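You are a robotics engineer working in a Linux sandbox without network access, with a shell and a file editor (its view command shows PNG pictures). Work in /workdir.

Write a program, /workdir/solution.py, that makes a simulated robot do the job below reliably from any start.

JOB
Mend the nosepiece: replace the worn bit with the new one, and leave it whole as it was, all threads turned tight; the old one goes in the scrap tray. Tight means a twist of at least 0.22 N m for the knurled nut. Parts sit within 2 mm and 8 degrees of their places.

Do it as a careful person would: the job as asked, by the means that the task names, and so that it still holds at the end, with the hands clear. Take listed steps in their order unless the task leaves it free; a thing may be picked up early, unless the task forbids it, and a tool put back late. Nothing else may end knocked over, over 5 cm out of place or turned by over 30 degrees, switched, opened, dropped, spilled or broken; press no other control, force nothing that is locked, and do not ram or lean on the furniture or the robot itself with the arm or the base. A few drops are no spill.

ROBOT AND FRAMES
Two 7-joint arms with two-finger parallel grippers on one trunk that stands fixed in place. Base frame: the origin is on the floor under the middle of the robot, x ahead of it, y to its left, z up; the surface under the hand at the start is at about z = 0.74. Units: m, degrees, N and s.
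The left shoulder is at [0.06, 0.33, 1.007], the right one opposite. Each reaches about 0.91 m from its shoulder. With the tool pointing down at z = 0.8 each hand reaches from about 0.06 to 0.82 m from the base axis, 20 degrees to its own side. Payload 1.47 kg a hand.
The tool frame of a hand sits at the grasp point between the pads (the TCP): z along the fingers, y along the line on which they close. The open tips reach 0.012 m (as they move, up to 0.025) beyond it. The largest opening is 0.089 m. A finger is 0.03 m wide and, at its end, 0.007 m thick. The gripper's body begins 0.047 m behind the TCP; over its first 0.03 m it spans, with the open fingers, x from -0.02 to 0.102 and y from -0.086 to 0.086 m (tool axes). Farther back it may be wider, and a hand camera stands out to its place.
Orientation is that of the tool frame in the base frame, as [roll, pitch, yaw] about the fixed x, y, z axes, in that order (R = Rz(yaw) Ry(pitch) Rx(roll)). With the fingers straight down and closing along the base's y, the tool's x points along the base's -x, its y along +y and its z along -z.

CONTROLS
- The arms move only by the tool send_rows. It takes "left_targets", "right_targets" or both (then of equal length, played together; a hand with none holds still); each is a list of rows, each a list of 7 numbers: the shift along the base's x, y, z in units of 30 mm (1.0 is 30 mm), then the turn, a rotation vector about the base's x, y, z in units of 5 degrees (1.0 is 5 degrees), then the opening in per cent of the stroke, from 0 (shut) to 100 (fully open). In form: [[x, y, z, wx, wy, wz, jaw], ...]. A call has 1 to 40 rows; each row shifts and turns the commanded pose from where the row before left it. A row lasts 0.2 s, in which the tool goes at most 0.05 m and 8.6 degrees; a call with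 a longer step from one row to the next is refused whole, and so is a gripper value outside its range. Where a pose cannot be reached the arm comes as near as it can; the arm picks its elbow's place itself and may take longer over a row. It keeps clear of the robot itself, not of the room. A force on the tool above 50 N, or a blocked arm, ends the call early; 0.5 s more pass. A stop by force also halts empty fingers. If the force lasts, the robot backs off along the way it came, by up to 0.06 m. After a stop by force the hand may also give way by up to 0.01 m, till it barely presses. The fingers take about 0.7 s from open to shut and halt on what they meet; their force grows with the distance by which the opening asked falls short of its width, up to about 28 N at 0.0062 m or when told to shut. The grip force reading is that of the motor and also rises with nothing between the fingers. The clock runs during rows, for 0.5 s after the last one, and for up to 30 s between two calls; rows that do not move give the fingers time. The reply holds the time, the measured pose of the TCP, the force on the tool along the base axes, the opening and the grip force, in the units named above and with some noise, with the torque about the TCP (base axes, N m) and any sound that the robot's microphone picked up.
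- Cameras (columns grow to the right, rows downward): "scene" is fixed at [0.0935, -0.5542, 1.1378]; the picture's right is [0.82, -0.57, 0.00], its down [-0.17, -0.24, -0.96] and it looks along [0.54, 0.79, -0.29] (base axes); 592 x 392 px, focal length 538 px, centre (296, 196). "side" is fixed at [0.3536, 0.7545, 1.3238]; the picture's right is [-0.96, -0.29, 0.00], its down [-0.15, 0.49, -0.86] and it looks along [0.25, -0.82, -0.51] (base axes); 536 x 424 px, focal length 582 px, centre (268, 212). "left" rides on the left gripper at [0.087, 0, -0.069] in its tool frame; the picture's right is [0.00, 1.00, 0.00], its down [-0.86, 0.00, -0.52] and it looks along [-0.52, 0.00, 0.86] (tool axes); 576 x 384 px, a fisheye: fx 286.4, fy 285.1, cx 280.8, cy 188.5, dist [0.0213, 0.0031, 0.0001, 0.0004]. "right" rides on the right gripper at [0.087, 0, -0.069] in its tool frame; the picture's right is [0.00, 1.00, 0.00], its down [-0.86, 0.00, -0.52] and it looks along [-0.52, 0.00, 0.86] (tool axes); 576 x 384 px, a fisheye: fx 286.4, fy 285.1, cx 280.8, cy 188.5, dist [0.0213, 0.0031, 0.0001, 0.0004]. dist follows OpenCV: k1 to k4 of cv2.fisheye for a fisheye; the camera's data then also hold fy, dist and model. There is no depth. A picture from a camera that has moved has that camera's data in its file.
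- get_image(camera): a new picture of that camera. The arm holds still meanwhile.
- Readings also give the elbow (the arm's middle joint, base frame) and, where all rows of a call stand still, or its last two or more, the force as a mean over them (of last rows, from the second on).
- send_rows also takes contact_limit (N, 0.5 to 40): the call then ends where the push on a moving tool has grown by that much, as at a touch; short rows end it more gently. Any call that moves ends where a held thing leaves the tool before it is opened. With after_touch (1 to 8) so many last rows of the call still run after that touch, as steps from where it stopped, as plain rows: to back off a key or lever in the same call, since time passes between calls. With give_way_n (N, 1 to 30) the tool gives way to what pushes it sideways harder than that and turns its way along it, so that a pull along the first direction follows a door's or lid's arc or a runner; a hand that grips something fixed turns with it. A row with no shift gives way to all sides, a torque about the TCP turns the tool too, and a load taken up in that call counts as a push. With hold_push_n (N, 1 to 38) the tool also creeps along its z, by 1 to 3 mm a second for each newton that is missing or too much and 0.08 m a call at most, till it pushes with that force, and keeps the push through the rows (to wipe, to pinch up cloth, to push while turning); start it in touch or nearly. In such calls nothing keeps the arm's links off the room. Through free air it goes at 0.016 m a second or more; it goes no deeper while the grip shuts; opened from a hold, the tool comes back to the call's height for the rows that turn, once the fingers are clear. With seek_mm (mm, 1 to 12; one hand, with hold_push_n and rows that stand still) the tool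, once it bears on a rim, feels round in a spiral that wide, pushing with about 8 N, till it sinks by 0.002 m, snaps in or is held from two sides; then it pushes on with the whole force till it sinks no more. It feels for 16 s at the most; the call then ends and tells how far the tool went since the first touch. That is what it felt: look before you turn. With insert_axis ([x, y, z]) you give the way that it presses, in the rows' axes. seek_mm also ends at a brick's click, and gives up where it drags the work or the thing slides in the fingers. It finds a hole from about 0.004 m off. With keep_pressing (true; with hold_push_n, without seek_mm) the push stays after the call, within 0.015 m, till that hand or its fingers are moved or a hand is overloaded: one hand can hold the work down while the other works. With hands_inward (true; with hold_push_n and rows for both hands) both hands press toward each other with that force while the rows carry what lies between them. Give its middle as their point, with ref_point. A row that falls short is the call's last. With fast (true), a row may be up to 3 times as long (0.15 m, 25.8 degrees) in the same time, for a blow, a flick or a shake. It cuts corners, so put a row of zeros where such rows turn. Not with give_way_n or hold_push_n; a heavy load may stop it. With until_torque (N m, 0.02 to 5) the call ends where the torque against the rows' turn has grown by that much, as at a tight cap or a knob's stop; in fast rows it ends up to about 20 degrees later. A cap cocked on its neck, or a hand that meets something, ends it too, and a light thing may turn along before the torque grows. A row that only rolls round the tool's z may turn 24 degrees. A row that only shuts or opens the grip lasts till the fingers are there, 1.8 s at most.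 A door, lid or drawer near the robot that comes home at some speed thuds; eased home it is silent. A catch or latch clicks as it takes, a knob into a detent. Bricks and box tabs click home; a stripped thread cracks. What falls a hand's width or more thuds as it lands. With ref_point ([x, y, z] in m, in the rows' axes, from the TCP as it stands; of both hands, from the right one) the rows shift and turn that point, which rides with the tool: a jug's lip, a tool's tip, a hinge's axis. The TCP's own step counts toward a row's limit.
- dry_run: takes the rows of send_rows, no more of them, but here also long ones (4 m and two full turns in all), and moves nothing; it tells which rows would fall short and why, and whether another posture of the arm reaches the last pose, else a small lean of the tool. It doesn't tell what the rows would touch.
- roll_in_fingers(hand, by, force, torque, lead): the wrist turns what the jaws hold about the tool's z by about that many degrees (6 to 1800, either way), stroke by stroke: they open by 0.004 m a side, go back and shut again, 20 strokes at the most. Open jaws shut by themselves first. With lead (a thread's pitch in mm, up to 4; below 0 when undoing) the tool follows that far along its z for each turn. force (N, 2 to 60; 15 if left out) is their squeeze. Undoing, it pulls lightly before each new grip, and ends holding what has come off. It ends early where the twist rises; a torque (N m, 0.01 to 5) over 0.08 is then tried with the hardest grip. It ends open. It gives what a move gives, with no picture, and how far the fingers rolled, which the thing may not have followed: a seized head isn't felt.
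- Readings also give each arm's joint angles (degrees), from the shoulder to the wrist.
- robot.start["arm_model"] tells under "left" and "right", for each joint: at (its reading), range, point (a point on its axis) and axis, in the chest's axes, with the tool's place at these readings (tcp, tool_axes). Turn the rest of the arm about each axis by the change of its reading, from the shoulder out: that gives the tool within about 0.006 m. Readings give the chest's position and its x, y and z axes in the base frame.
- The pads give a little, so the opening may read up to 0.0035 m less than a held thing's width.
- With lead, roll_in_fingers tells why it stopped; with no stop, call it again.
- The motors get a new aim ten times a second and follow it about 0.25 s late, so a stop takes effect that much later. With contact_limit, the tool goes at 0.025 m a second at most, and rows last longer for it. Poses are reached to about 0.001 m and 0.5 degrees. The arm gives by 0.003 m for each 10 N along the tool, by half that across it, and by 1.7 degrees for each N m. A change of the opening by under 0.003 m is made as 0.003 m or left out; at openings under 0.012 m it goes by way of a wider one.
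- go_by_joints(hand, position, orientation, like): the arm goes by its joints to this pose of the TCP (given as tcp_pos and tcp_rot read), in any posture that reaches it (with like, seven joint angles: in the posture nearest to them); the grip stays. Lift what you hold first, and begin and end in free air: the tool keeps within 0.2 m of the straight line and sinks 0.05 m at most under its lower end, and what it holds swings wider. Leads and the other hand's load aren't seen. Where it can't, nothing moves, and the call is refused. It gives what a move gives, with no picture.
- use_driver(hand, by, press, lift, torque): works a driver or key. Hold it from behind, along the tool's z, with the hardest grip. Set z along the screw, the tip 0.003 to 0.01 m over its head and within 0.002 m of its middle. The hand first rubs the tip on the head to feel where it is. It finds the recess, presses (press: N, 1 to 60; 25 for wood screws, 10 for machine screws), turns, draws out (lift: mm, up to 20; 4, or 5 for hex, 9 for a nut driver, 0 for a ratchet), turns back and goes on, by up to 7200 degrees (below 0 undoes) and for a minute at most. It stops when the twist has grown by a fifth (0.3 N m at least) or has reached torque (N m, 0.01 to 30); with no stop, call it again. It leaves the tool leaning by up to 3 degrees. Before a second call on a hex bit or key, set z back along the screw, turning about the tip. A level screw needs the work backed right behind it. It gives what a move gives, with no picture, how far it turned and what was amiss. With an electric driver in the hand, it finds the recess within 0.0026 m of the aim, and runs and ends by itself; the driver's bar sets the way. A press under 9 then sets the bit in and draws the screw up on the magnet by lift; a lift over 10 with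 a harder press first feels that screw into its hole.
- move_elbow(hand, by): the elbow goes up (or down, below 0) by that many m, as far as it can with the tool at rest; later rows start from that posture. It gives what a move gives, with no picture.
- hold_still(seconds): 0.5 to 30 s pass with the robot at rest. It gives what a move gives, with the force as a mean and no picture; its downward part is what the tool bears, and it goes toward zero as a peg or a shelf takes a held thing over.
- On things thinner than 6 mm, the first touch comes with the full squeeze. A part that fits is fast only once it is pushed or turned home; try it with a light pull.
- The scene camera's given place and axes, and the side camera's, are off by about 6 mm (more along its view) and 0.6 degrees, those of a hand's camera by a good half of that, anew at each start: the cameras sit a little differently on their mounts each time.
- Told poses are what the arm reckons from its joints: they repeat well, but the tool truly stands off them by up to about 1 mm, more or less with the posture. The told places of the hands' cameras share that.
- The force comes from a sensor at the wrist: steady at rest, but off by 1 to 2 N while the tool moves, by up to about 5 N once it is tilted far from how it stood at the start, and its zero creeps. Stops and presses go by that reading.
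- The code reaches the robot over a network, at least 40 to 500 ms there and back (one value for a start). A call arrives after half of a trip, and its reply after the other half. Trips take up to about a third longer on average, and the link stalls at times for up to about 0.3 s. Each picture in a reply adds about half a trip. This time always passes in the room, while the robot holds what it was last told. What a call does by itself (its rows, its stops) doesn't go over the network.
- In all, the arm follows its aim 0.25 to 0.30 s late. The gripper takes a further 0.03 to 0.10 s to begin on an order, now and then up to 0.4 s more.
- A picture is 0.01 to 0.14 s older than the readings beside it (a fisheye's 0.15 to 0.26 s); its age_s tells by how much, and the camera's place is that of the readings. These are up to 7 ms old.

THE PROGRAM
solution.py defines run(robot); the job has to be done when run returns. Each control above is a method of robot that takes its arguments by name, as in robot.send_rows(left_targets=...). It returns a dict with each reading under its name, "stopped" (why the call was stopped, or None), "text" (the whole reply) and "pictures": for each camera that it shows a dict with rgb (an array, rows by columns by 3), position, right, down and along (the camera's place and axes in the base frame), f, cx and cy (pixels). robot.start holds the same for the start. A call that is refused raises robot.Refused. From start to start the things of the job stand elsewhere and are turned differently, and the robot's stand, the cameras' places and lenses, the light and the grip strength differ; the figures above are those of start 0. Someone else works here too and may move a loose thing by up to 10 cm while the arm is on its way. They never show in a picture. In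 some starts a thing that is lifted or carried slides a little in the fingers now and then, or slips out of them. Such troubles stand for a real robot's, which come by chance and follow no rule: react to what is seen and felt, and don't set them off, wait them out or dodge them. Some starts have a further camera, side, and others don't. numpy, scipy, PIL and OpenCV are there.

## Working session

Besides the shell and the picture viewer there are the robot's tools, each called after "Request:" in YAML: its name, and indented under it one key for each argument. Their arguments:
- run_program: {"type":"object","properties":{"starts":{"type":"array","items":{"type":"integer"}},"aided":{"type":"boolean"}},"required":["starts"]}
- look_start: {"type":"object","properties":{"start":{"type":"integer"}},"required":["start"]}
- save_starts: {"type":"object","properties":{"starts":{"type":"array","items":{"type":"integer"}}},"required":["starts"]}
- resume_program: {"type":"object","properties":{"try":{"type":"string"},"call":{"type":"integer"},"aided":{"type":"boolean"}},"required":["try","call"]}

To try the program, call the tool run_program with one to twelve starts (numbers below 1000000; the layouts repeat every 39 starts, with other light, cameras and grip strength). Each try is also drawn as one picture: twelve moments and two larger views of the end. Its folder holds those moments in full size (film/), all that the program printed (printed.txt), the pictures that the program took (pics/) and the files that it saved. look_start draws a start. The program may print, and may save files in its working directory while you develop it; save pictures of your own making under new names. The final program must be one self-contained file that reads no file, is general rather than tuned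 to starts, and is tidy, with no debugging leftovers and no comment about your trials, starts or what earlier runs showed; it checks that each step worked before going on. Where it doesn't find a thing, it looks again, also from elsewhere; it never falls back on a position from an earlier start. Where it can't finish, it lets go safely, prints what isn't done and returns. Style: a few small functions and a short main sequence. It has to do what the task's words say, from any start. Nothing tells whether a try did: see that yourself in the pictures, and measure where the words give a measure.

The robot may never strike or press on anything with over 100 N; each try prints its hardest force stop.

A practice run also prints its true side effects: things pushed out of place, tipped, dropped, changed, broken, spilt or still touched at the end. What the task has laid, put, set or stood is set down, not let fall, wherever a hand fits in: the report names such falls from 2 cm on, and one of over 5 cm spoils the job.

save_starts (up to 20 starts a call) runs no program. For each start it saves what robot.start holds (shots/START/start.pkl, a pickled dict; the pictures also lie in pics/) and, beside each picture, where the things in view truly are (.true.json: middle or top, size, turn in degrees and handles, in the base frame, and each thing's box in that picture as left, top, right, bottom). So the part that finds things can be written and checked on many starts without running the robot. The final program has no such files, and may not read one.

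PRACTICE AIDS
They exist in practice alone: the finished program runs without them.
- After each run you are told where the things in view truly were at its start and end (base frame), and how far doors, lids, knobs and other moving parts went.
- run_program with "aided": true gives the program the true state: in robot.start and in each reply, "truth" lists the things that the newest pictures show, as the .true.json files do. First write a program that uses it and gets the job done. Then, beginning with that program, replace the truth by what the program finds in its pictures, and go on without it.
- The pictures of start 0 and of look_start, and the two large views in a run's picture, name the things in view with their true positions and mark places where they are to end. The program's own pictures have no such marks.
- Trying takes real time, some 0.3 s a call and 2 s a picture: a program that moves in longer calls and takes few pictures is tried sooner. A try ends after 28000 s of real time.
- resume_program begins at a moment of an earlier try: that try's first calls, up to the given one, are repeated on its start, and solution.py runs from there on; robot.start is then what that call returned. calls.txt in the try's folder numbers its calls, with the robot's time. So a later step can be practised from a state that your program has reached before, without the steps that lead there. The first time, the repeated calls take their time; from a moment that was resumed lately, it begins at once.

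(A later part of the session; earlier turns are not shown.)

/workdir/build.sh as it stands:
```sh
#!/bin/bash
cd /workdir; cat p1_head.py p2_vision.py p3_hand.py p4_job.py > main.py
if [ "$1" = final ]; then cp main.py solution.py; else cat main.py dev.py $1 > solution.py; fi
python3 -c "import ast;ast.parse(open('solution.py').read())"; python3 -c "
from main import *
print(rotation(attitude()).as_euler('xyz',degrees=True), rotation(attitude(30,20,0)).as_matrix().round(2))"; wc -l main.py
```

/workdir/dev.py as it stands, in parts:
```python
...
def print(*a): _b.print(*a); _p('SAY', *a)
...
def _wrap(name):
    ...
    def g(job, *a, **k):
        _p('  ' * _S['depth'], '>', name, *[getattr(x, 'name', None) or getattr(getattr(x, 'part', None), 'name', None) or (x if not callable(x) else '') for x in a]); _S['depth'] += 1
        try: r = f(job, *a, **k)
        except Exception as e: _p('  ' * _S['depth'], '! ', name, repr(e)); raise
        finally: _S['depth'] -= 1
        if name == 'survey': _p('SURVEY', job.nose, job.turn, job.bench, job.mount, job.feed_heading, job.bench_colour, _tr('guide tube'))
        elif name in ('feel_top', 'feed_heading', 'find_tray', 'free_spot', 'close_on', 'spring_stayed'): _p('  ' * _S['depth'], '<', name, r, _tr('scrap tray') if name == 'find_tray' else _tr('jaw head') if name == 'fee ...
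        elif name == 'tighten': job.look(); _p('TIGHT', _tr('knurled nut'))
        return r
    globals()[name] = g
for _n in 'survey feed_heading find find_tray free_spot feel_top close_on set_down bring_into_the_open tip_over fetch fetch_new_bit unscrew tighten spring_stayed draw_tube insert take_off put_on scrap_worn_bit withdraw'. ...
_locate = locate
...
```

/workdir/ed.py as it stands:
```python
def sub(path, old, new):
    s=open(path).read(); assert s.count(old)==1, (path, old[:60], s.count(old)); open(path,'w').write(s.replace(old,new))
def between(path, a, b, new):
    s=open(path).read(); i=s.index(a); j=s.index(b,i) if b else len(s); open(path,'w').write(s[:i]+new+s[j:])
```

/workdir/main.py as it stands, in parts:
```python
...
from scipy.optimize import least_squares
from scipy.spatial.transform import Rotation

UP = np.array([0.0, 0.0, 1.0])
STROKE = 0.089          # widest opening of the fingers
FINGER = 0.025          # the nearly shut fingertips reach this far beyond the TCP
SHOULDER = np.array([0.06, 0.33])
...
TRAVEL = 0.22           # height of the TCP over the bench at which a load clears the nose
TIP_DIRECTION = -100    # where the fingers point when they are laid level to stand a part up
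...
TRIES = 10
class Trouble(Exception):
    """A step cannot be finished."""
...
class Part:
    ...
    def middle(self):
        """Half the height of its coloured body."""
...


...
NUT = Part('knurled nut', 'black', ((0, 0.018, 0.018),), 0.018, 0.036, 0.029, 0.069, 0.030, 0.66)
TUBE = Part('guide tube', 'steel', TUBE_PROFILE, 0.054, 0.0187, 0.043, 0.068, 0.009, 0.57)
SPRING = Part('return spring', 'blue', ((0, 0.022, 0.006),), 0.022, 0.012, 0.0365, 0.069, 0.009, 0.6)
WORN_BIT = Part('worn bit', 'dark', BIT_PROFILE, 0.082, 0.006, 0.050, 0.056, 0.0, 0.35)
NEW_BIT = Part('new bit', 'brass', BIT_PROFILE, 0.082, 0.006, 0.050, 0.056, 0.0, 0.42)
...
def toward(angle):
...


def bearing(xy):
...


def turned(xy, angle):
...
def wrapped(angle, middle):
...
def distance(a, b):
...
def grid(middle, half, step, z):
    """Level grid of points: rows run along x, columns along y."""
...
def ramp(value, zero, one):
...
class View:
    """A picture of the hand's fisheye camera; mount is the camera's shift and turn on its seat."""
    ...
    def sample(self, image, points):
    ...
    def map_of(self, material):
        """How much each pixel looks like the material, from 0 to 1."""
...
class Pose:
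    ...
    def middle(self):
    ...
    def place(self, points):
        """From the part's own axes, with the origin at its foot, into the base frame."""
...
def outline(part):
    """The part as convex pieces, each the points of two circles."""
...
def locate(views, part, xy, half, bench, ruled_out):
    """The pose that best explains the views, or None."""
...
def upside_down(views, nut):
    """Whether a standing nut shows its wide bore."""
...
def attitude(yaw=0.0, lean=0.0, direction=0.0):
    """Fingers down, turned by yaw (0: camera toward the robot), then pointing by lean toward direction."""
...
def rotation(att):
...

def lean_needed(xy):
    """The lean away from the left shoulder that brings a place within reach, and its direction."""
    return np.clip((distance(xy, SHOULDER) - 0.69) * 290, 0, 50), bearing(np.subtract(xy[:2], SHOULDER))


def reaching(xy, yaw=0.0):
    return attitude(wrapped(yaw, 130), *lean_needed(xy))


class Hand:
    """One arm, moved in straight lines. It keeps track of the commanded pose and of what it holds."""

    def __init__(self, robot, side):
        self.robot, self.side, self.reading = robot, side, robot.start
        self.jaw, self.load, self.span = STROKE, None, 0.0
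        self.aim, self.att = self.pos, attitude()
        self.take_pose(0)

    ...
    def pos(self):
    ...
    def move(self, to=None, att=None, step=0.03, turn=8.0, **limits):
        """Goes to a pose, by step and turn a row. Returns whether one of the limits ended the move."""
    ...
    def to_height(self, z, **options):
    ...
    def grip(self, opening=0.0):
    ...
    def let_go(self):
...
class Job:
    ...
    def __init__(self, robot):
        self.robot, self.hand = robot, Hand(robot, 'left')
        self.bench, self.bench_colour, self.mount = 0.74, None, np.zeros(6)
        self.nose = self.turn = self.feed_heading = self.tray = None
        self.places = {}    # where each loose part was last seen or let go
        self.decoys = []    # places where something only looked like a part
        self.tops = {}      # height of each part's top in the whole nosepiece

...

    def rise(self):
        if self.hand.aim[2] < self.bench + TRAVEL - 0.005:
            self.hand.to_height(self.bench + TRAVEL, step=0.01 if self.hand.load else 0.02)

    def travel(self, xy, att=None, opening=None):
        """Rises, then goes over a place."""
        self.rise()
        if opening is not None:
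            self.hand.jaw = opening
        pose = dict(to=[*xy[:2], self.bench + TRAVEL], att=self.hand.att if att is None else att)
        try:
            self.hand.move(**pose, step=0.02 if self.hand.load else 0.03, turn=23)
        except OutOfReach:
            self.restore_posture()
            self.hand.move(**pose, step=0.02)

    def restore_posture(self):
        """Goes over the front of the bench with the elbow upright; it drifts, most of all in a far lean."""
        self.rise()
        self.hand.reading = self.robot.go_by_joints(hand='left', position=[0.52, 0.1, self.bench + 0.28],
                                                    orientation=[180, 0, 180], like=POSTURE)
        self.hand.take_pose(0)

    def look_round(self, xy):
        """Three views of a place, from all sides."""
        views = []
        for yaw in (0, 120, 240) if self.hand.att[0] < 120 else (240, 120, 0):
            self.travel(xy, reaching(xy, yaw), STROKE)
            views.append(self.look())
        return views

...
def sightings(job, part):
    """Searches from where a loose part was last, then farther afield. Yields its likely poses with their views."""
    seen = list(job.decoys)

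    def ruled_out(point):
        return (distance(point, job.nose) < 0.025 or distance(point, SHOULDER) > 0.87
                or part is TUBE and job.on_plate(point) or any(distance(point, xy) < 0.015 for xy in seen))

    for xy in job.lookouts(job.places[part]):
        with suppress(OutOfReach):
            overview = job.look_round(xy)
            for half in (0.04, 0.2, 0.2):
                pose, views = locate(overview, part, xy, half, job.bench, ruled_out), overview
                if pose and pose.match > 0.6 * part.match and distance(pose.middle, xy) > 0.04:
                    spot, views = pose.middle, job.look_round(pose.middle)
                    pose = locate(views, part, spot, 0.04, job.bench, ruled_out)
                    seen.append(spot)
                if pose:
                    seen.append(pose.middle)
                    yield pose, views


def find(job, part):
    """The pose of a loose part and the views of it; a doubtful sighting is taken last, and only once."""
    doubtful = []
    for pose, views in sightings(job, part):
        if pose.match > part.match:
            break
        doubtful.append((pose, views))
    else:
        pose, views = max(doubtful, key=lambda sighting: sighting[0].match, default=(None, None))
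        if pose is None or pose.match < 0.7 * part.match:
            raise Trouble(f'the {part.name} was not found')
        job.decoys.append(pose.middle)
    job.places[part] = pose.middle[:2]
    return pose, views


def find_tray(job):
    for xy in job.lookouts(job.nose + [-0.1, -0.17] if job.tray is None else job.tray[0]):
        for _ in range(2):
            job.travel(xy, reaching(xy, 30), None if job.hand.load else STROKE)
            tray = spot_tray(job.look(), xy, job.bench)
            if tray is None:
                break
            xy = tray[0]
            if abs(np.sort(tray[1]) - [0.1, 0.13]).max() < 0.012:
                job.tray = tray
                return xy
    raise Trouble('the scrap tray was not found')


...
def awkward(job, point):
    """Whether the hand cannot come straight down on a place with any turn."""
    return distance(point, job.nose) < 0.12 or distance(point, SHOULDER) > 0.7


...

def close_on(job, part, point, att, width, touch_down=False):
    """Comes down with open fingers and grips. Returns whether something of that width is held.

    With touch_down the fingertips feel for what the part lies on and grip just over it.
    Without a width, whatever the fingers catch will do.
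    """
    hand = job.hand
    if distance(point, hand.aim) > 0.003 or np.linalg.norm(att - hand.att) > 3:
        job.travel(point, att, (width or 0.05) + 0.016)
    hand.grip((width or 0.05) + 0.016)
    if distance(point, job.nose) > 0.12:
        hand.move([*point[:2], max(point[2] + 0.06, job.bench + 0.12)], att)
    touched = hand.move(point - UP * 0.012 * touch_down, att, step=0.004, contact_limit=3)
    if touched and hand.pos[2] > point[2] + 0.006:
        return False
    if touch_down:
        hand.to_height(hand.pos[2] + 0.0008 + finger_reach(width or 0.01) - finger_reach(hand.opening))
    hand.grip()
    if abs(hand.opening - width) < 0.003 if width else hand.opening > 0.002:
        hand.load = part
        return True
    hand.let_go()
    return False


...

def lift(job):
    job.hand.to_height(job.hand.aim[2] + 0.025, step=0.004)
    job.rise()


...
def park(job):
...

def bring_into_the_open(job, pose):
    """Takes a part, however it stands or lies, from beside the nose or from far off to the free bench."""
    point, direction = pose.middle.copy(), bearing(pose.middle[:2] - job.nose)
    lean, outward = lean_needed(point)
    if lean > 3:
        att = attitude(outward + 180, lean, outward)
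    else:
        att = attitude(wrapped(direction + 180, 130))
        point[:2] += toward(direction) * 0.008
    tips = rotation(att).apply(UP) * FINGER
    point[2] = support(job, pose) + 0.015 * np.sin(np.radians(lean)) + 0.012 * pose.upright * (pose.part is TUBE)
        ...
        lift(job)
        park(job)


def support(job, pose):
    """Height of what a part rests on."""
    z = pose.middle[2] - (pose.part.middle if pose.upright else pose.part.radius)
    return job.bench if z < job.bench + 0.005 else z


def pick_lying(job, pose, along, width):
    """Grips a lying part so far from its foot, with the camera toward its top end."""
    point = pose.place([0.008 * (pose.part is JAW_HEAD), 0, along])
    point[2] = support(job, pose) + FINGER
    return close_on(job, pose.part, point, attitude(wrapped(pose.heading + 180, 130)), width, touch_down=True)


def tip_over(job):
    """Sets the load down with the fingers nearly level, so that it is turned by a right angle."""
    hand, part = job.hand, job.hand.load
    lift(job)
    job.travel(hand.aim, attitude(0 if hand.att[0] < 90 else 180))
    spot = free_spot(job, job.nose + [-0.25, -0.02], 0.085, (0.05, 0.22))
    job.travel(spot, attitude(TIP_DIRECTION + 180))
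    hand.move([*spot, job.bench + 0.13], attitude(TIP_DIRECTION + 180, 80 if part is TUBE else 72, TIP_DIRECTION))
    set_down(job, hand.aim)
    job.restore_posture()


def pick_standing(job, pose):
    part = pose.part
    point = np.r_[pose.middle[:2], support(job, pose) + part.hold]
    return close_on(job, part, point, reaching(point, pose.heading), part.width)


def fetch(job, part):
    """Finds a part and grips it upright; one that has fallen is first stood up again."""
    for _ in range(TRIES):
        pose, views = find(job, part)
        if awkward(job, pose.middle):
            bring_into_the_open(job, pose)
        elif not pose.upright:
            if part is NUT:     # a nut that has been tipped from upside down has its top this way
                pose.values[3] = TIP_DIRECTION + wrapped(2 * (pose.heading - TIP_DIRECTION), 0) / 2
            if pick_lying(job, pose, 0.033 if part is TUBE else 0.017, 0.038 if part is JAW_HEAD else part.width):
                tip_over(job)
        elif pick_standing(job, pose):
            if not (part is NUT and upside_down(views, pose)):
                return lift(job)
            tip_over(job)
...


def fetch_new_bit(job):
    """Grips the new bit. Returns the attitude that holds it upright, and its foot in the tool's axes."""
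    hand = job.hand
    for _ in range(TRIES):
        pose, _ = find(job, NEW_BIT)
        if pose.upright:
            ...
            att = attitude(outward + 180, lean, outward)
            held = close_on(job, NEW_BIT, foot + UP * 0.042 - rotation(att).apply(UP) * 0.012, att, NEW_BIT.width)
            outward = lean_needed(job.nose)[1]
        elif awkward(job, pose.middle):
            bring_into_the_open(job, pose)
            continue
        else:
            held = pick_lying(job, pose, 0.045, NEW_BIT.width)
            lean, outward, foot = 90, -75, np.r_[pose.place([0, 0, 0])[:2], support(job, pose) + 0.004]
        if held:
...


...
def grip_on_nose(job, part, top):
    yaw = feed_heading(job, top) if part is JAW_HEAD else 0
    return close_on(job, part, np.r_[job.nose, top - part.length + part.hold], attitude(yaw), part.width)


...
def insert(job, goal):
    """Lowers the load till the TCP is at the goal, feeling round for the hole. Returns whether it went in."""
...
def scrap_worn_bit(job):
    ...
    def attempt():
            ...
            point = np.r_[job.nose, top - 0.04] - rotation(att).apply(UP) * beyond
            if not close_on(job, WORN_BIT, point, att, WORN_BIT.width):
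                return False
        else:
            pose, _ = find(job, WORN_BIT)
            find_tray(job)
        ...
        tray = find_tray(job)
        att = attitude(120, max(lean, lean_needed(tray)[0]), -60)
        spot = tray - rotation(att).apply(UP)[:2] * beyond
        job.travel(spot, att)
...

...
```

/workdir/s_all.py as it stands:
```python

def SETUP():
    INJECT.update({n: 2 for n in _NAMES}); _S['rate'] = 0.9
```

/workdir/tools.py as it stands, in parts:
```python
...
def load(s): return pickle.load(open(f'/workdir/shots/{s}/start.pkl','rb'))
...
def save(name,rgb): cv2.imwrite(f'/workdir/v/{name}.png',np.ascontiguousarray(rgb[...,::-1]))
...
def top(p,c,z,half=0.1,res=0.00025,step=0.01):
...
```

```bash
cd /workdir && python3 - <<'E'
from ed import *
sub('p1_head.py',"0.056, 0.0, 0.35)","0.056, 0.0, 0.53)")
between('p3_hand.py','def lean_needed','class Hand',
'''def lean_needed(xy):
    """The lean away from the left shoulder that brings a place within reach, and its direction."""
    return np.clip((distance(xy, SHOULDER) - 0.685) * 270, 0, 50), bearing(np.subtract(xy[:2], SHOULDER))


def reaching(xy, att):
    """The attitude, leaning outward where the arm could not otherwise get over the place."""
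    lean, outward = lean_needed(xy)
    return attitude(att[0], lean, outward) if lean > max(att[1:] @ toward(outward), 0) else att


def finger_reach(opening):
    return np.interp(opening, [0.025, 0.036, 0.05, 0.065, STROKE], [0.0254, 0.0246, 0.023, 0.02, 0.0123])


''')
sub('p4_job.py',"""        self.decoys = []    # places where something only looked like a part
""","""        self.misses = []    # places where the fingers have since the last good grip closed on nothing
""")
between('p4_job.py','    def rise(self)','    def restore_posture',
'''    def rise(self):
        hand = self.hand
        if hand.aim[2] < self.bench + TRAVEL - 0.005:
            hand.to_height(self.bench + TRAVEL, att=reaching(hand.aim, hand.att), step=0.01 if hand.load else 0.02)

    def travel(self, xy, att=None, opening=None):
        """Rises, then goes over a place."""
        self.rise()
        if opening is not None:
            self.hand.jaw = opening
        pose = dict(to=[*xy[:2], self.bench + TRAVEL], att=reaching(xy, self.hand.att if att is None else att))
        try:
            self.hand.move(**pose, step=0.02 if self.hand.load else 0.03, turn=23)
        except OutOfReach:
            self.restore_posture()
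            self.hand.move(**pose, step=0.02)

''')
sub('p4_job.py',"self.travel(xy, reaching(xy, yaw), STROKE)","self.travel(xy, attitude(yaw), STROKE)")
sub('p4_job.py',"job.travel(xy, reaching(xy, 30), None","job.travel(xy, attitude(30), None")
sub('p4_job.py',"seen = list(job.decoys)","seen = []")
between('p4_job.py','def find(job','def find_tray',
'''def find(job, part):
    """The pose of a loose part and the views of it. A doubtful sighting is taken only if no better turns up."""
    def belief(pose):
        return pose.match * 0.85 ** sum(distance(pose.middle, xy) < 0.04 for xy in job.misses)

    doubtful = []
    for pose, views in sightings(job, part):
        if belief(pose) > part.match:
            break
        if pose.match > 0.7 * part.match:
            doubtful.append((pose, views))
    else:
        if not doubtful:
            raise Trouble(f'the {part.name} was not found')
        pose, views = max(doubtful, key=lambda sighting: belief(sighting[0]))
    job.places[part] = pose.middle[:2]
    return pose, views


''')
sub('p4_job.py',"distance(point, SHOULDER) > 0.7\n","distance(point, SHOULDER) > 0.71\n")
between('p4_job.py','def close_on','def lift(job)',
'''def come_down(job, point, att, opening, leeway=0.006, feel=False):
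    """Lowers the open fingers to a point. Returns whether they got there, or no more than leeway short of it.

    With feel, the fingertips feel for what lies under them, and stop where they will just clear it when shut.
    """
    hand = job.hand
    if distance(point, hand.aim) > 0.003 or np.linalg.norm(att - hand.att) > 3:
        job.travel(point, att, opening)
    hand.grip(opening)
    if distance(point, job.nose) > 0.12:
        hand.move([*point[:2], max(point[2] + 0.06, job.bench + 0.12)], att)
    if hand.move(point - UP * 0.012 * feel, att, step=0.004, contact_limit=3) and feel:
        hand.to_height(hand.pos[2] + 0.0008 + finger_reach(opening - 0.016) - finger_reach(opening))
    return hand.pos[2] < point[2] + leeway


def close_on(job, part, width=None):
    """Grips. Returns whether something of that width is held; without a width, anything will do."""
    hand = job.hand
    hand.grip()
    if abs(hand.opening - width) < 0.003 if width else hand.opening > 0.002:
        hand.load, job.misses = part, []
        return True
    hand.let_go()
    return False


def grip_at(job, part, point, att):
    return come_down(job, point, att, part.width + 0.016) and close_on(job, part, part.width)


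''')
between('p4_job.py','def bring_into_the_open','def tip_over',
'''def support(job, pose):
    """Height of what a part rests on."""
    z = pose.middle[2] - (pose.part.middle if pose.upright else pose.part.radius)
    return job.bench if z < job.bench + 0.005 else z


def grasp_of(pose, yaw, shift):
    """The middle and the width of what the fingers take of a part, when shifted away from the camera's side."""
    points = np.linspace(*np.split(pose.place(outline(pose.part))[..., :2], 2, 1), 9).reshape(-1, 2)
    along, across = turned(points - pose.middle[:2], -yaw).T
    across = across[abs(along - shift) < 0.015]
    return pose.middle[:2] + turned([shift, (across.min() + across.max()) / 2], yaw), np.ptp(across)


def reach_for(job, pose, xy, att, opening):
    """Brings the fingertips down round a loose part, at a place. Returns whether they got low enough."""
    part, fingers = pose.part, rotation(att).apply(UP)
    floor = support(job, pose) + 0.015 * np.hypot(*fingers[:2])
    if pose.upright:
        return come_down(job, np.r_[xy, floor + part.hold - FINGER] - fingers * FINGER, att, opening)
    return come_down(job, np.r_[xy, floor] - fingers * FINGER, att, opening, 0.001 + 0.9 * part.radius, feel=True)


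def grasps(job, pose, views):
    """The ways to grip a part anyhow: how unpromising each is, its place, attitude, opening and fingerprints."""
    lean, outward = lean_needed(pose.middle)
    far = distance(pose.middle, SHOULDER) > 0.71
    for yaw in outward + np.array([160, 180, 200]) if far else pose.heading + np.arange(0, 360, 15):
        slack = 0.011 + (pose.part.length / 2 - 0.007) * abs(toward(yaw - pose.heading)[0]) * (not pose.upright)
        for shift in np.linspace(-slack, slack, 7):
            xy, width = grasp_of(pose, yaw, shift)
            opening = min(width + 0.012, STROKE)
            sides = np.outer([1, -1], opening / 2 + np.array([-0.001, 0.004, 0.009])).ravel()
            prints = xy + turned(list(product(np.linspace(-0.017, 0.017, 7), sides)), yaw)
            points = np.insert(prints, 2, job.bench, 1)[None]
            bare = np.max([view.sample(view.map_of('bench'), points) for view in views], 0)
            behind, beside = turned(job.nose - xy, -yaw)
            meets_nose = ramp(behind, 0.05, 0.03) * ramp(behind, -0.13, -0.11) * ramp(abs(beside), 0.11, 0.09)
            askew = abs(toward(2 * (yaw - pose.heading))[1]) * (not pose.upright)
            cost = (1 - bare.mean()) ** 0.5 + meets_nose + 0.3 * askew + 5 * width + 0.15 * (shift / slack) ** 2
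            yield cost, xy, attitude(wrapped(yaw, 140), lean * far, outward), opening, prints


def bring_into_the_open(job, pose, views):
    """Takes a part that is hard to get at, by whatever the fingers can reach, to the free bench."""
    ways, blocked = list(grasps(job, pose, views)), []

    def cost(way):
        return way[0] + sum((cdist(way[-1], prints).min(1) < 0.005).mean() for prints in blocked)

    for _ in range(6):
        _, xy, att, opening, prints = min(ways, key=cost)
        if reach_for(job, pose, xy, att, opening):
            break
        blocked.append(prints)
    if close_on(job, pose.part):
        lift(job)
        park(job)
    else:
        job.misses.append(pose.middle)


def pick(job, pose, views, along):
    """Grips a standing part by its sides, or a lying one so far from its foot with the camera toward its top.

    Where that cannot be done the part is brought into the open instead. Returns whether it is held.
    """
    part = pose.part
    yaw = wrapped(pose.heading + 180 * (not pose.upright), 130)
    xy, width = (pose.middle[:2], part.width) if pose.upright else grasp_of(pose, yaw, part.middle - along)
    if not awkward(job, xy) and reach_for(job, pose, xy, attitude(yaw), width + 0.016):
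        if close_on(job, part, width):
            return True
        job.misses.append(pose.middle)
        if len(job.misses) < 2:
            return False
    bring_into_the_open(job, pose, views)
    return False


''')
between('p4_job.py','def pick_standing','def fetch_new_bit',
'''def fetch(job, part):
    """Finds a part and grips it upright; one that has fallen is first stood up again."""
    for _ in range(TRIES):
        pose, views = find(job, part)
        if part is NUT and not pose.upright:    # a nut that has been tipped from upside down has its top this way
            pose.values[3] = TIP_DIRECTION + wrapped(2 * (pose.heading - TIP_DIRECTION), 0) / 2
        if pick(job, pose, views, 0.033 if part is TUBE else 0.017):
            if pose.upright and not (part is NUT and upside_down(views, pose)):
                return lift(job)
            tip_over(job)
    raise Trouble(f'the {part.name} could not be picked up')


''')
sub('p4_job.py',"pose, _ = find(job, NEW_BIT)","pose, views = find(job, NEW_BIT)")
sub('p4_job.py',"held = close_on(job, NEW_BIT, foot + UP * 0.042 - rotation(att).apply(UP) * 0.012, att, NEW_BIT.width)","held = grip_at(job, NEW_BIT, foot + UP * 0.042 - rotation(att).apply(UP) * 0.012, att)")
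sub('p4_job.py',"""        elif awkward(job, pose.middle):
            bring_into_the_open(job, pose)
            continue
        else:
            held = pick_lying(job, pose, 0.045, NEW_BIT.width)
""","""        else:
            held = pick(job, pose, views, 0.045)
""")
sub('p4_job.py',"return close_on(job, part, np.r_[job.nose, top - part.length + part.hold], attitude(yaw), part.width)","return grip_at(job, part, np.r_[job.nose, top - part.length + part.hold], attitude(yaw))")
sub('p4_job.py',"if not close_on(job, WORN_BIT, point, att, WORN_BIT.width):","if not grip_at(job, WORN_BIT, point, att):")
sub('p4_job.py',"pose, _ = find(job, WORN_BIT)","pose, views = find(job, WORN_BIT)")
sub('p4_job.py',"""            if awkward(job, pose.middle):
                return bring_into_the_open(job, pose)
            if not pick_lying(job, pose, 0.036, WORN_BIT.width):
""","""            if not pick(job, pose, views, 0.036):
""")
sub('p4_job.py',"""        att = attitude(120, max(lean, lean_needed(tray)[0]), -60)
""","""        att = reaching(tray, attitude(120, lean, -60))
""")
sub('p1_head.py',"from scipy.spatial.transform","from scipy.spatial.distance import cdist\nfrom scipy.spatial.transform")
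sub('dev.py',"feel_top close_on set_down","feel_top come_down close_on pick set_down")
sub('dev.py',"'free_spot', 'close_on',","'free_spot', 'close_on', 'come_down',")
sub('dev.py',"or (x if not callable(x) else '')","or (x if not callable(x) and not isinstance(x, list) else '')")
E
./build.sh s_all.py; cat > t14.py <<'E'
import pickle, sys, numpy as np, cv2, time, types
import main as M
from tools import save, grid
P={p.name:p for p in (M.JAW_HEAD,M.NUT,M.TUBE,M.SPRING,M.WORN_BIT,M.NEW_BIT)}
out=[]
for a in sys.argv[1:]:
    run,name,i=a.split(',')
    f=[f for f in pickle.load(open(f'runs/{run}/finds.pkl','rb')) if f['part']==name][int(i)]
    vs=[M.View(p,f['mount'],f['colour']) for p in f['pics']]
    p=M.locate(vs,P[name],f['xy'],f['half'],f['bench'],lambda p:M.distance(p,f['nose'])<0.025)
    job=types.SimpleNamespace(nose=f['nose'],bench=f['bench']); t=time.time()
    ways=list(M.grasps(job,p,vs)); print(a,p.values.round(3),len(ways),time.time()-t)
    pts=M.grid(p.middle,0.08,0.0005,f['bench']); im=np.median([v.sample(v.rgb,pts) for v in vs],0).astype(np.uint8).copy()
    blocked=[]
    for c in ((255,0,255),(0,255,0),(0,255,255)):
        w=min(ways,key=lambda way: way[0]+sum((M.cdist(way[-1],q).min(1)<0.005).mean() for q in blocked)); blocked.append(w[-1]); print('  ',round(w[0],2),w[2].round(),round(w[3],3))
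        for q in w[-1]: cv2.circle(im,tuple(np.int32((q-pts[0,0,:2])/0.0005)[::-1].tolist()),1,c,-1)
    out.append(im)
save('ov',grid(out,4))
E
python3 t14.py "032_start0,worn bit,3" "032_start6,guide tube,3" "032_start7,guide tube,3" "032_start10,return spring,3" "032_start11,guide tube,3" "032_start1,worn bit,0" "032_start10,jaw head,2" "032_start1,worn bit,3"
```

```text
[1.80000000e+02 1.27222187e-14 1.80000000e+02] [[-0.81 -0.47  0.34]
 [-0.5   0.87  0.  ]
 [-0.3  -0.17 -0.94]]
1100 main.py
032_start0,worn bit,3 [ 6.14000e-01  3.00000e-03  7.44000e-01 -1.55579e+02  9.22500e+01
  0.00000e+00] 168 0.1404893398284912
   0.03 [24.  0. -0.] 0.018
   0.46 [114.   0.  -0.] 0.089
   0.47 [69.  0. -0.] 0.046
032_start6,guide tube,3 [ 0.543  0.297  0.757  4.93  79.5    0.   ] 168 0.13248801231384277
   0.14 [ 5.  0. -0.] 0.037
   0.27 [ 5.  0. -0.] 0.037
   0.69 [125.   0.  -0.] 0.044
032_start7,guide tube,3 [5.37000e-01 2.31000e-01 7.53000e-01 3.05667e+02 9.45000e+01 0.00000e+00] 168 0.12229323387145996
   0.19 [306.   0.  -0.] 0.037
   0.43 [36.  0. -0.] 0.067
   0.62 [306.   0.  -0.] 0.03
032_start10,return spring,3 [ 6.60000e-01  2.80000e-02  7.48000e-01 -1.78914e+02  1.05000e+02
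  0.00000e+00] 168 0.11616230010986328
   0.22 [181.   0.  -0.] 0.024
   0.24 [181.   0.  -0.] 0.024
   0.81 [271.   0.  -0.] 0.036
032_start11,guide tube,3 [5.36000e-01 1.83000e-01 7.52000e-01 2.57092e+02 1.00500e+02 0.00000e+00] 168 0.1219322681427002
   0.28 [-13.   0.  -0.] 0.068
   0.44 [287.   0.  -0.] 0.048
   0.51 [47.  0. -0.] 0.049
032_start1,worn bit,0 [ 0.538 -0.172  0.749 17.158 93.     0.   ] 168 0.12066030502319336
   0.91 [17.  0. -0.] 0.023
   1.03 [17.  0. -0.] 0.018
   1.13 [17.  0. -0.] 0.016
032_start10,jaw head,2 [  0.552   0.456   0.752 291.     93.    -70.   ] 168 0.11976790428161621
   0.18 [291.   0.   0.] 0.049
   0.42 [21.  0.  0.] 0.038
   0.25 [291.   0.   0.] 0.049
032_start1,worn bit,3 [ 6.37000e-01 -5.70000e-02  7.48000e-01  1.79461e+02  9.00000e+01
  0.00000e+00] 168 0.12339282035827637
   0.61 [104.   0.  -0.] 0.044
   0.85 [59.  0. -0.] 0.028
   0.93 [164.   0.  -0.] 0.024
```

View /workdir/v/ov.png

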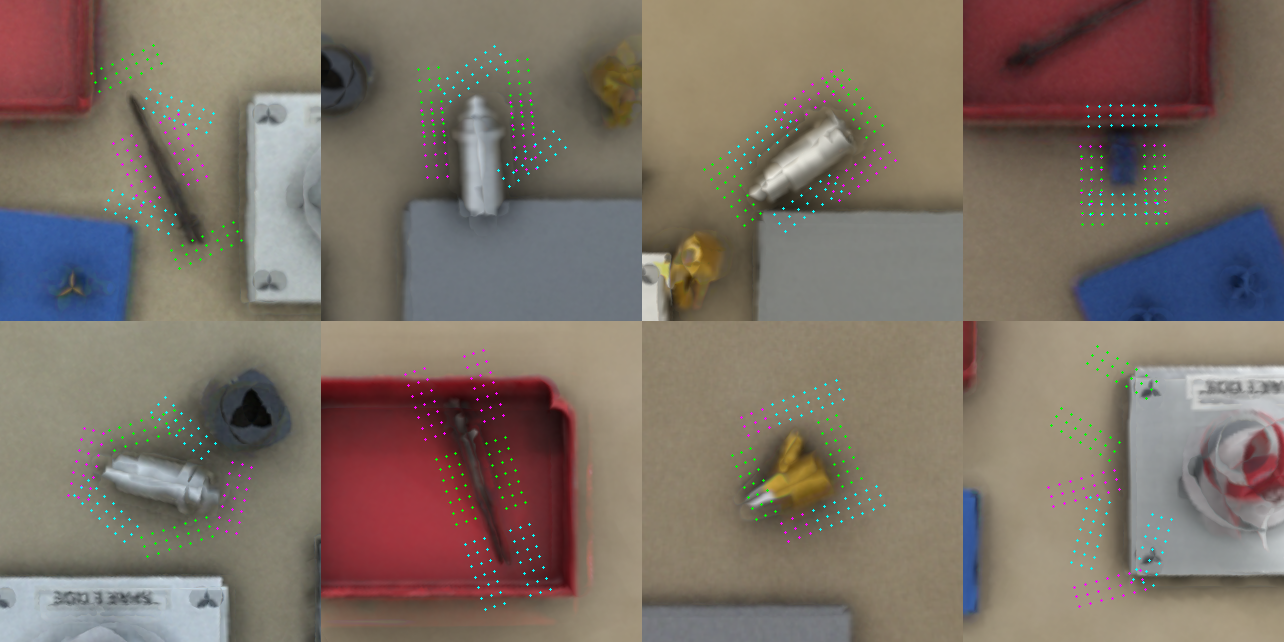

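```bash
cd /workdir && python3 - <<'E'
from ed import *
sub('p4_job.py',"hand.pos[2] + 0.0008 + finger_reach(opening - 0.016) - finger_reach(opening))","hand.pos[2] + 0.001 + FINGER - finger_reach(opening))")
sub('p4_job.py',"            opening = min(width + 0.012, STROKE)\n","            opening = width + 0.012\n")
sub('p4_job.py',"            yield cost, xy,","            if opening < STROKE:\n                yield cost, xy,")
E
./build.sh s_all.py
```

```text
[1.80000000e+02 1.27222187e-14 1.80000000e+02] [[-0.81 -0.47  0.34]
 [-0.5   0.87  0.  ]
 [-0.3  -0.17 -0.94]]
1101 main.py
```

Request:
run_program:
  starts: [0,1,6,7,15,16]
  aided: true

```text
start 0: the program ran to its end; ended at 3230 s after 2057 calls; force stops 0; side effects: nose guide was dropped, not set down; nose jaws was dropped, not set down; picture: runs/033_start0/film.png
truly, at the start (base frame, m): new bit middle [0.672, -0.038, 0.789], turned -97.0 degrees; guide tube middle [0.633, 0.105, 0.835], turned -90.0 degrees; knurled nut middle [0.633, 0.105, 0.814], turned -90.0 degrees; jaw head middle [0.641, 0.105, 0.872], turned -90.0 degrees; scrap tray top [0.543, -0.095, 0.744], turned -90.0 degrees; scrap tray middle [0.543, -0.095, 0.754], turned -90.0 degrees
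truly, at the end (base frame, m): new bit middle [0.633, 0.105, 0.837], turned 112.0 degrees; guide tube middle [0.633, 0.105, 0.835], turned 132.0 degrees; knurled nut middle [0.633, 0.105, 0.814], turned -102.0 degrees; jaw head middle [0.514, 0.309, 0.761], turned -123.0 degrees; worn bit middle [0.546, -0.099, 0.748], turned -148.0 degrees; scrap tray top [0.543, -0.095, 0.744], turned -90.0 degrees; kitting board middle [0.633, 0.295, 0.748], turned -90.0 degrees; scrap tray middle [0.543, -0.095, 0.754], turned -90.0 degrees; leaflet middle [0.863, 0.207, 0.873], turned -92.0 degrees; kitting board middle [0.67, -0.062, 0.749], turned -97.0 degrees
Trying again: the jaw head slipped.
Trying again: the guide tube slipped.
Trying again: the worn bit slipped.
Trying again: the worn bit slipped.
Trying again: the new bit slipped.
Trying again: the return spring slipped.
Trying again: the return spring slipped.
The nut is tightened with 0.43 N m.
Trying again: the jaw head slipped.
Trying again: the jaw head slipped.
Trying again: the jaw head slipped.
Trying again: the jaw head slipped.
Trying again: the jaw head slipped.
Stopped: it found no way there; nothing moved. Not done: put on the jaw head.

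start 1: the program ran to its end; ended at 2202 s after 1508 calls; force stops 0; side effects: none; picture: runs/033_start1/film.png
truly, at the start (base frame, m): new bit middle [0.671, -0.155, 0.789], turned -91.0 degrees; guide tube middle [0.633, 0.005, 0.835], turned -90.0 degrees; knurled nut middle [0.633, 0.005, 0.814], turned -90.0 degrees; jaw head middle [0.641, 0.005, 0.872], turned -90.0 degrees; scrap tray top [0.543, -0.195, 0.744], turned -90.0 degrees; scrap tray middle [0.543, -0.195, 0.754], turned -90.0 degrees; kitting board middle [0.633, 0.195, 0.748], turned -90.0 degrees; kitting board middle [0.67, -0.18, 0.749], turned -91.0 degrees
truly, at the end (base frame, m): new bit middle [0.671, -0.155, 0.789], turned -91.0 degrees; return spring middle [0.502, 0.006, 0.751], turned -88.0 degrees; guide tube middle [0.504, 0.145, 0.767], turned -91.0 degrees; knurled nut middle [0.503, 0.075, 0.749], turned -90.0 degrees; jaw head middle [0.474, 0.248, 0.749], turned 83.0 degrees; worn bit middle [0.667, -0.121, 0.744], turned -69.0 degrees; scrap tray top [0.543, -0.195, 0.744], turned -90.0 degrees; kitting board middle [0.617, 0.214, 0.748], turned -90.0 degrees
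Trying again: the jaw head slipped.
Trying again: the knurled nut slipped.
Trying again: the return spring slipped.
Trying again: the worn bit slipped.
Trying again: the worn bit slipped.
Stopped: row 1 steps farther than a row can; nothing moved. Not done: lay the worn bit in the scrap tray; put on the new bit; put on the return spring; put on the guide tube; put on the knurled nut; tighten the nut; put on the jaw head.

start 6: the program ran to its end; ended at 2172 s after 1277 calls; force stops 0; side effects: none; picture: runs/033_start6/film.png
truly, at the start (base frame, m): new bit middle [0.646, 0.041, 0.789], turned -80.0 degrees; guide tube middle [0.633, 0.155, 0.835], turned -90.0 degrees; knurled nut middle [0.633, 0.155, 0.814], turned -90.0 degrees; jaw head middle [0.641, 0.155, 0.872], turned -90.0 degrees; scrap tray top [0.543, -0.045, 0.744], turned -90.0 degrees; scrap tray middle [0.543, -0.045, 0.754], turned -90.0 degrees
truly, at the end (base frame, m): new bit middle [0.633, 0.155, 0.837], turned 80.0 degrees; guide tube middle [0.633, 0.155, 0.835], turned -93.0 degrees; knurled nut middle [0.633, 0.155, 0.814], turned -108.0 degrees; jaw head middle [0.641, 0.155, 0.871], turned -92.0 degrees; worn bit middle [0.544, -0.049, 0.748], turned 38.0 degrees; scrap tray top [0.543, -0.045, 0.744], turned -90.0 degrees; kitting board middle [0.41, 0.221, 0.749], turned -72.0 degrees; kitting board middle [0.633, 0.345, 0.748], turned -90.0 degrees; scrap tray middle [0.543, -0.045, 0.754], turned -90.0 degrees
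Trying again: the jaw head slipped.
Trying again: the return spring slipped.
Trying again: the worn bit slipped.
Trying again: the worn bit slipped.
Trying again: the new bit slipped.
Trying again: the new bit slipped.
Trying again: the new bit slipped.
Trying again: the guide tube slipped.
Trying again: the knurled nut slipped.
The nut is tightened with 0.37 N m.
Trying again: the jaw head slipped.
The nosepiece is mended and the worn bit lies in the scrap tray.

start 7: the program ran to its end; ended at 2010 s after 1387 calls; force stops 0; side effects: none; picture: runs/033_start7/film.png
truly, at the start (base frame, m): new bit middle [0.658, -0.058, 0.789], turned -93.0 degrees; guide tube middle [0.633, 0.105, 0.835], turned -90.0 degrees; knurled nut middle [0.633, 0.105, 0.814], turned -90.0 degrees; jaw head middle [0.641, 0.105, 0.872], turned -90.0 degrees; scrap tray top [0.543, -0.095, 0.744], turned -90.0 degrees; kitting board middle [0.633, 0.295, 0.748], turned -90.0 degrees; scrap tray middle [0.543, -0.095, 0.754], turned -90.0 degrees
truly, at the end (base frame, m): new bit middle [0.633, 0.105, 0.837], turned -113.0 degrees; guide tube middle [0.633, 0.105, 0.835], turned -104.0 degrees; knurled nut middle [0.633, 0.105, 0.814], turned -158.0 degrees; jaw head middle [0.641, 0.105, 0.871], turned -90.0 degrees; worn bit middle [0.543, -0.096, 0.748], turned 30.0 degrees; scrap tray top [0.543, -0.095, 0.744], turned -90.0 degrees; kitting board middle [0.633, 0.295, 0.748], turned -90.0 degrees; scrap tray middle [0.543, -0.095, 0.754], turned -90.0 degrees; leaflet middle [0.865, 0.214, 0.873], turned -93.0 degrees; kitting board middle [0.658, -0.081, 0.749], turned -92.0 degrees
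Trying again: the new bit slipped.
Trying again: the new bit slipped.
The nut is tightened with 0.36 N m.
The nosepiece is mended and the worn bit lies in the scrap tray.

start 15: the program ran to its end; ended at 2692 s after 1518 calls; force stops 0; side effects: none; picture: runs/033_start15/film.png
truly, at the start (base frame, m): new bit middle [0.677, -0.106, 0.789], turned -100.0 degrees; guide tube middle [0.633, 0.055, 0.835], turned -90.0 degrees; knurled nut middle [0.633, 0.055, 0.814], turned -90.0 degrees; jaw head middle [0.641, 0.055, 0.872], turned -90.0 degrees; scrap tray top [0.543, -0.145, 0.744], turned -90.0 degrees; scrap tray middle [0.543, -0.145, 0.754], turned -90.0 degrees; kitting board middle [0.673, -0.13, 0.749], turned -100.0 degrees
truly, at the end (base frame, m): new bit middle [0.633, 0.055, 0.837], turned -124.0 degrees; guide tube middle [0.633, 0.055, 0.835], turned -89.0 degrees; knurled nut middle [0.633, 0.055, 0.814], turned -100.0 degrees; jaw head middle [0.194, -0.035, 0.749], turned 18.0 degrees; worn bit middle [0.546, -0.149, 0.748], turned 31.0 degrees; scrap tray top [0.543, -0.145, 0.744], turned -90.0 degrees; kitting board middle [0.633, 0.245, 0.748], turned -90.0 degrees
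Trying again: the jaw head slipped.
Trying again: the guide tube slipped.
Trying again: the worn bit slipped.
Trying again: the new bit slipped.
Trying again: the new bit slipped.
Trying again: the return spring slipped.
The nut is tightened with 0.45 N m.
Trying again: the jaw head slipped.
Trying again: the jaw head slipped.
Trying again: the jaw head slipped.
Trying again: the jaw head slipped.
Trying again: the jaw head slipped.
Trying again: the jaw head slipped.
Trying again: the arm does not reach its pose.
Trying again: the arm does not reach its pose.
Trying again: the arm does not reach its pose.
Trying again: the arm does not reach its pose.
Stopped: the jaw head could not be put in its place. Not done: put on the jaw head.

start 16: the program ran to its end; ended at 5154 s after 3330 calls; force stops 0; side effects: none; picture: runs/033_start16/film.png
truly, at the start (base frame, m): new bit middle [0.676, -0.078, 0.789], turned -95.0 degrees; guide tube middle [0.633, 0.055, 0.835], turned -90.0 degrees; knurled nut middle [0.633, 0.055, 0.814], turned -90.0 degrees; jaw head middle [0.641, 0.055, 0.872], turned -90.0 degrees; scrap tray top [0.543, -0.145, 0.744], turned -90.0 degrees; scrap tray middle [0.543, -0.145, 0.754], turned -90.0 degrees; kitting board middle [0.674, -0.103, 0.749], turned -95.0 degrees; kitting board middle [0.633, 0.245, 0.748], turned -90.0 degrees
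truly, at the end (base frame, m): new bit middle [0.633, 0.055, 0.837], turned -89.0 degrees; return spring middle [0.634, 0.055, 0.82], turned -68.0 degrees; guide tube middle [0.59, 0.101, 0.777], turned -89.0 degrees; knurled nut middle [0.503, 0.125, 0.749], turned 93.0 degrees; jaw head middle [0.511, 0.266, 0.761], turned -89.0 degrees; worn bit middle [0.541, -0.151, 0.748], turned 47.0 degrees; scrap tray top [0.543, -0.145, 0.744], turned -90.0 degrees; kitting board middle [0.604, 0.213, 0.748], turned -99.0 degrees
Trying again: the guide tube slipped.
Trying again: the return spring slipped.
Trying again: the worn bit slipped.
Trying again: the worn bit slipped.
Trying again: the return spring slipped.
Stopped: the guide tube could not be picked up. Not done: put on the guide tube; put on the knurled nut; tighten the nut; put on the jaw head.
```

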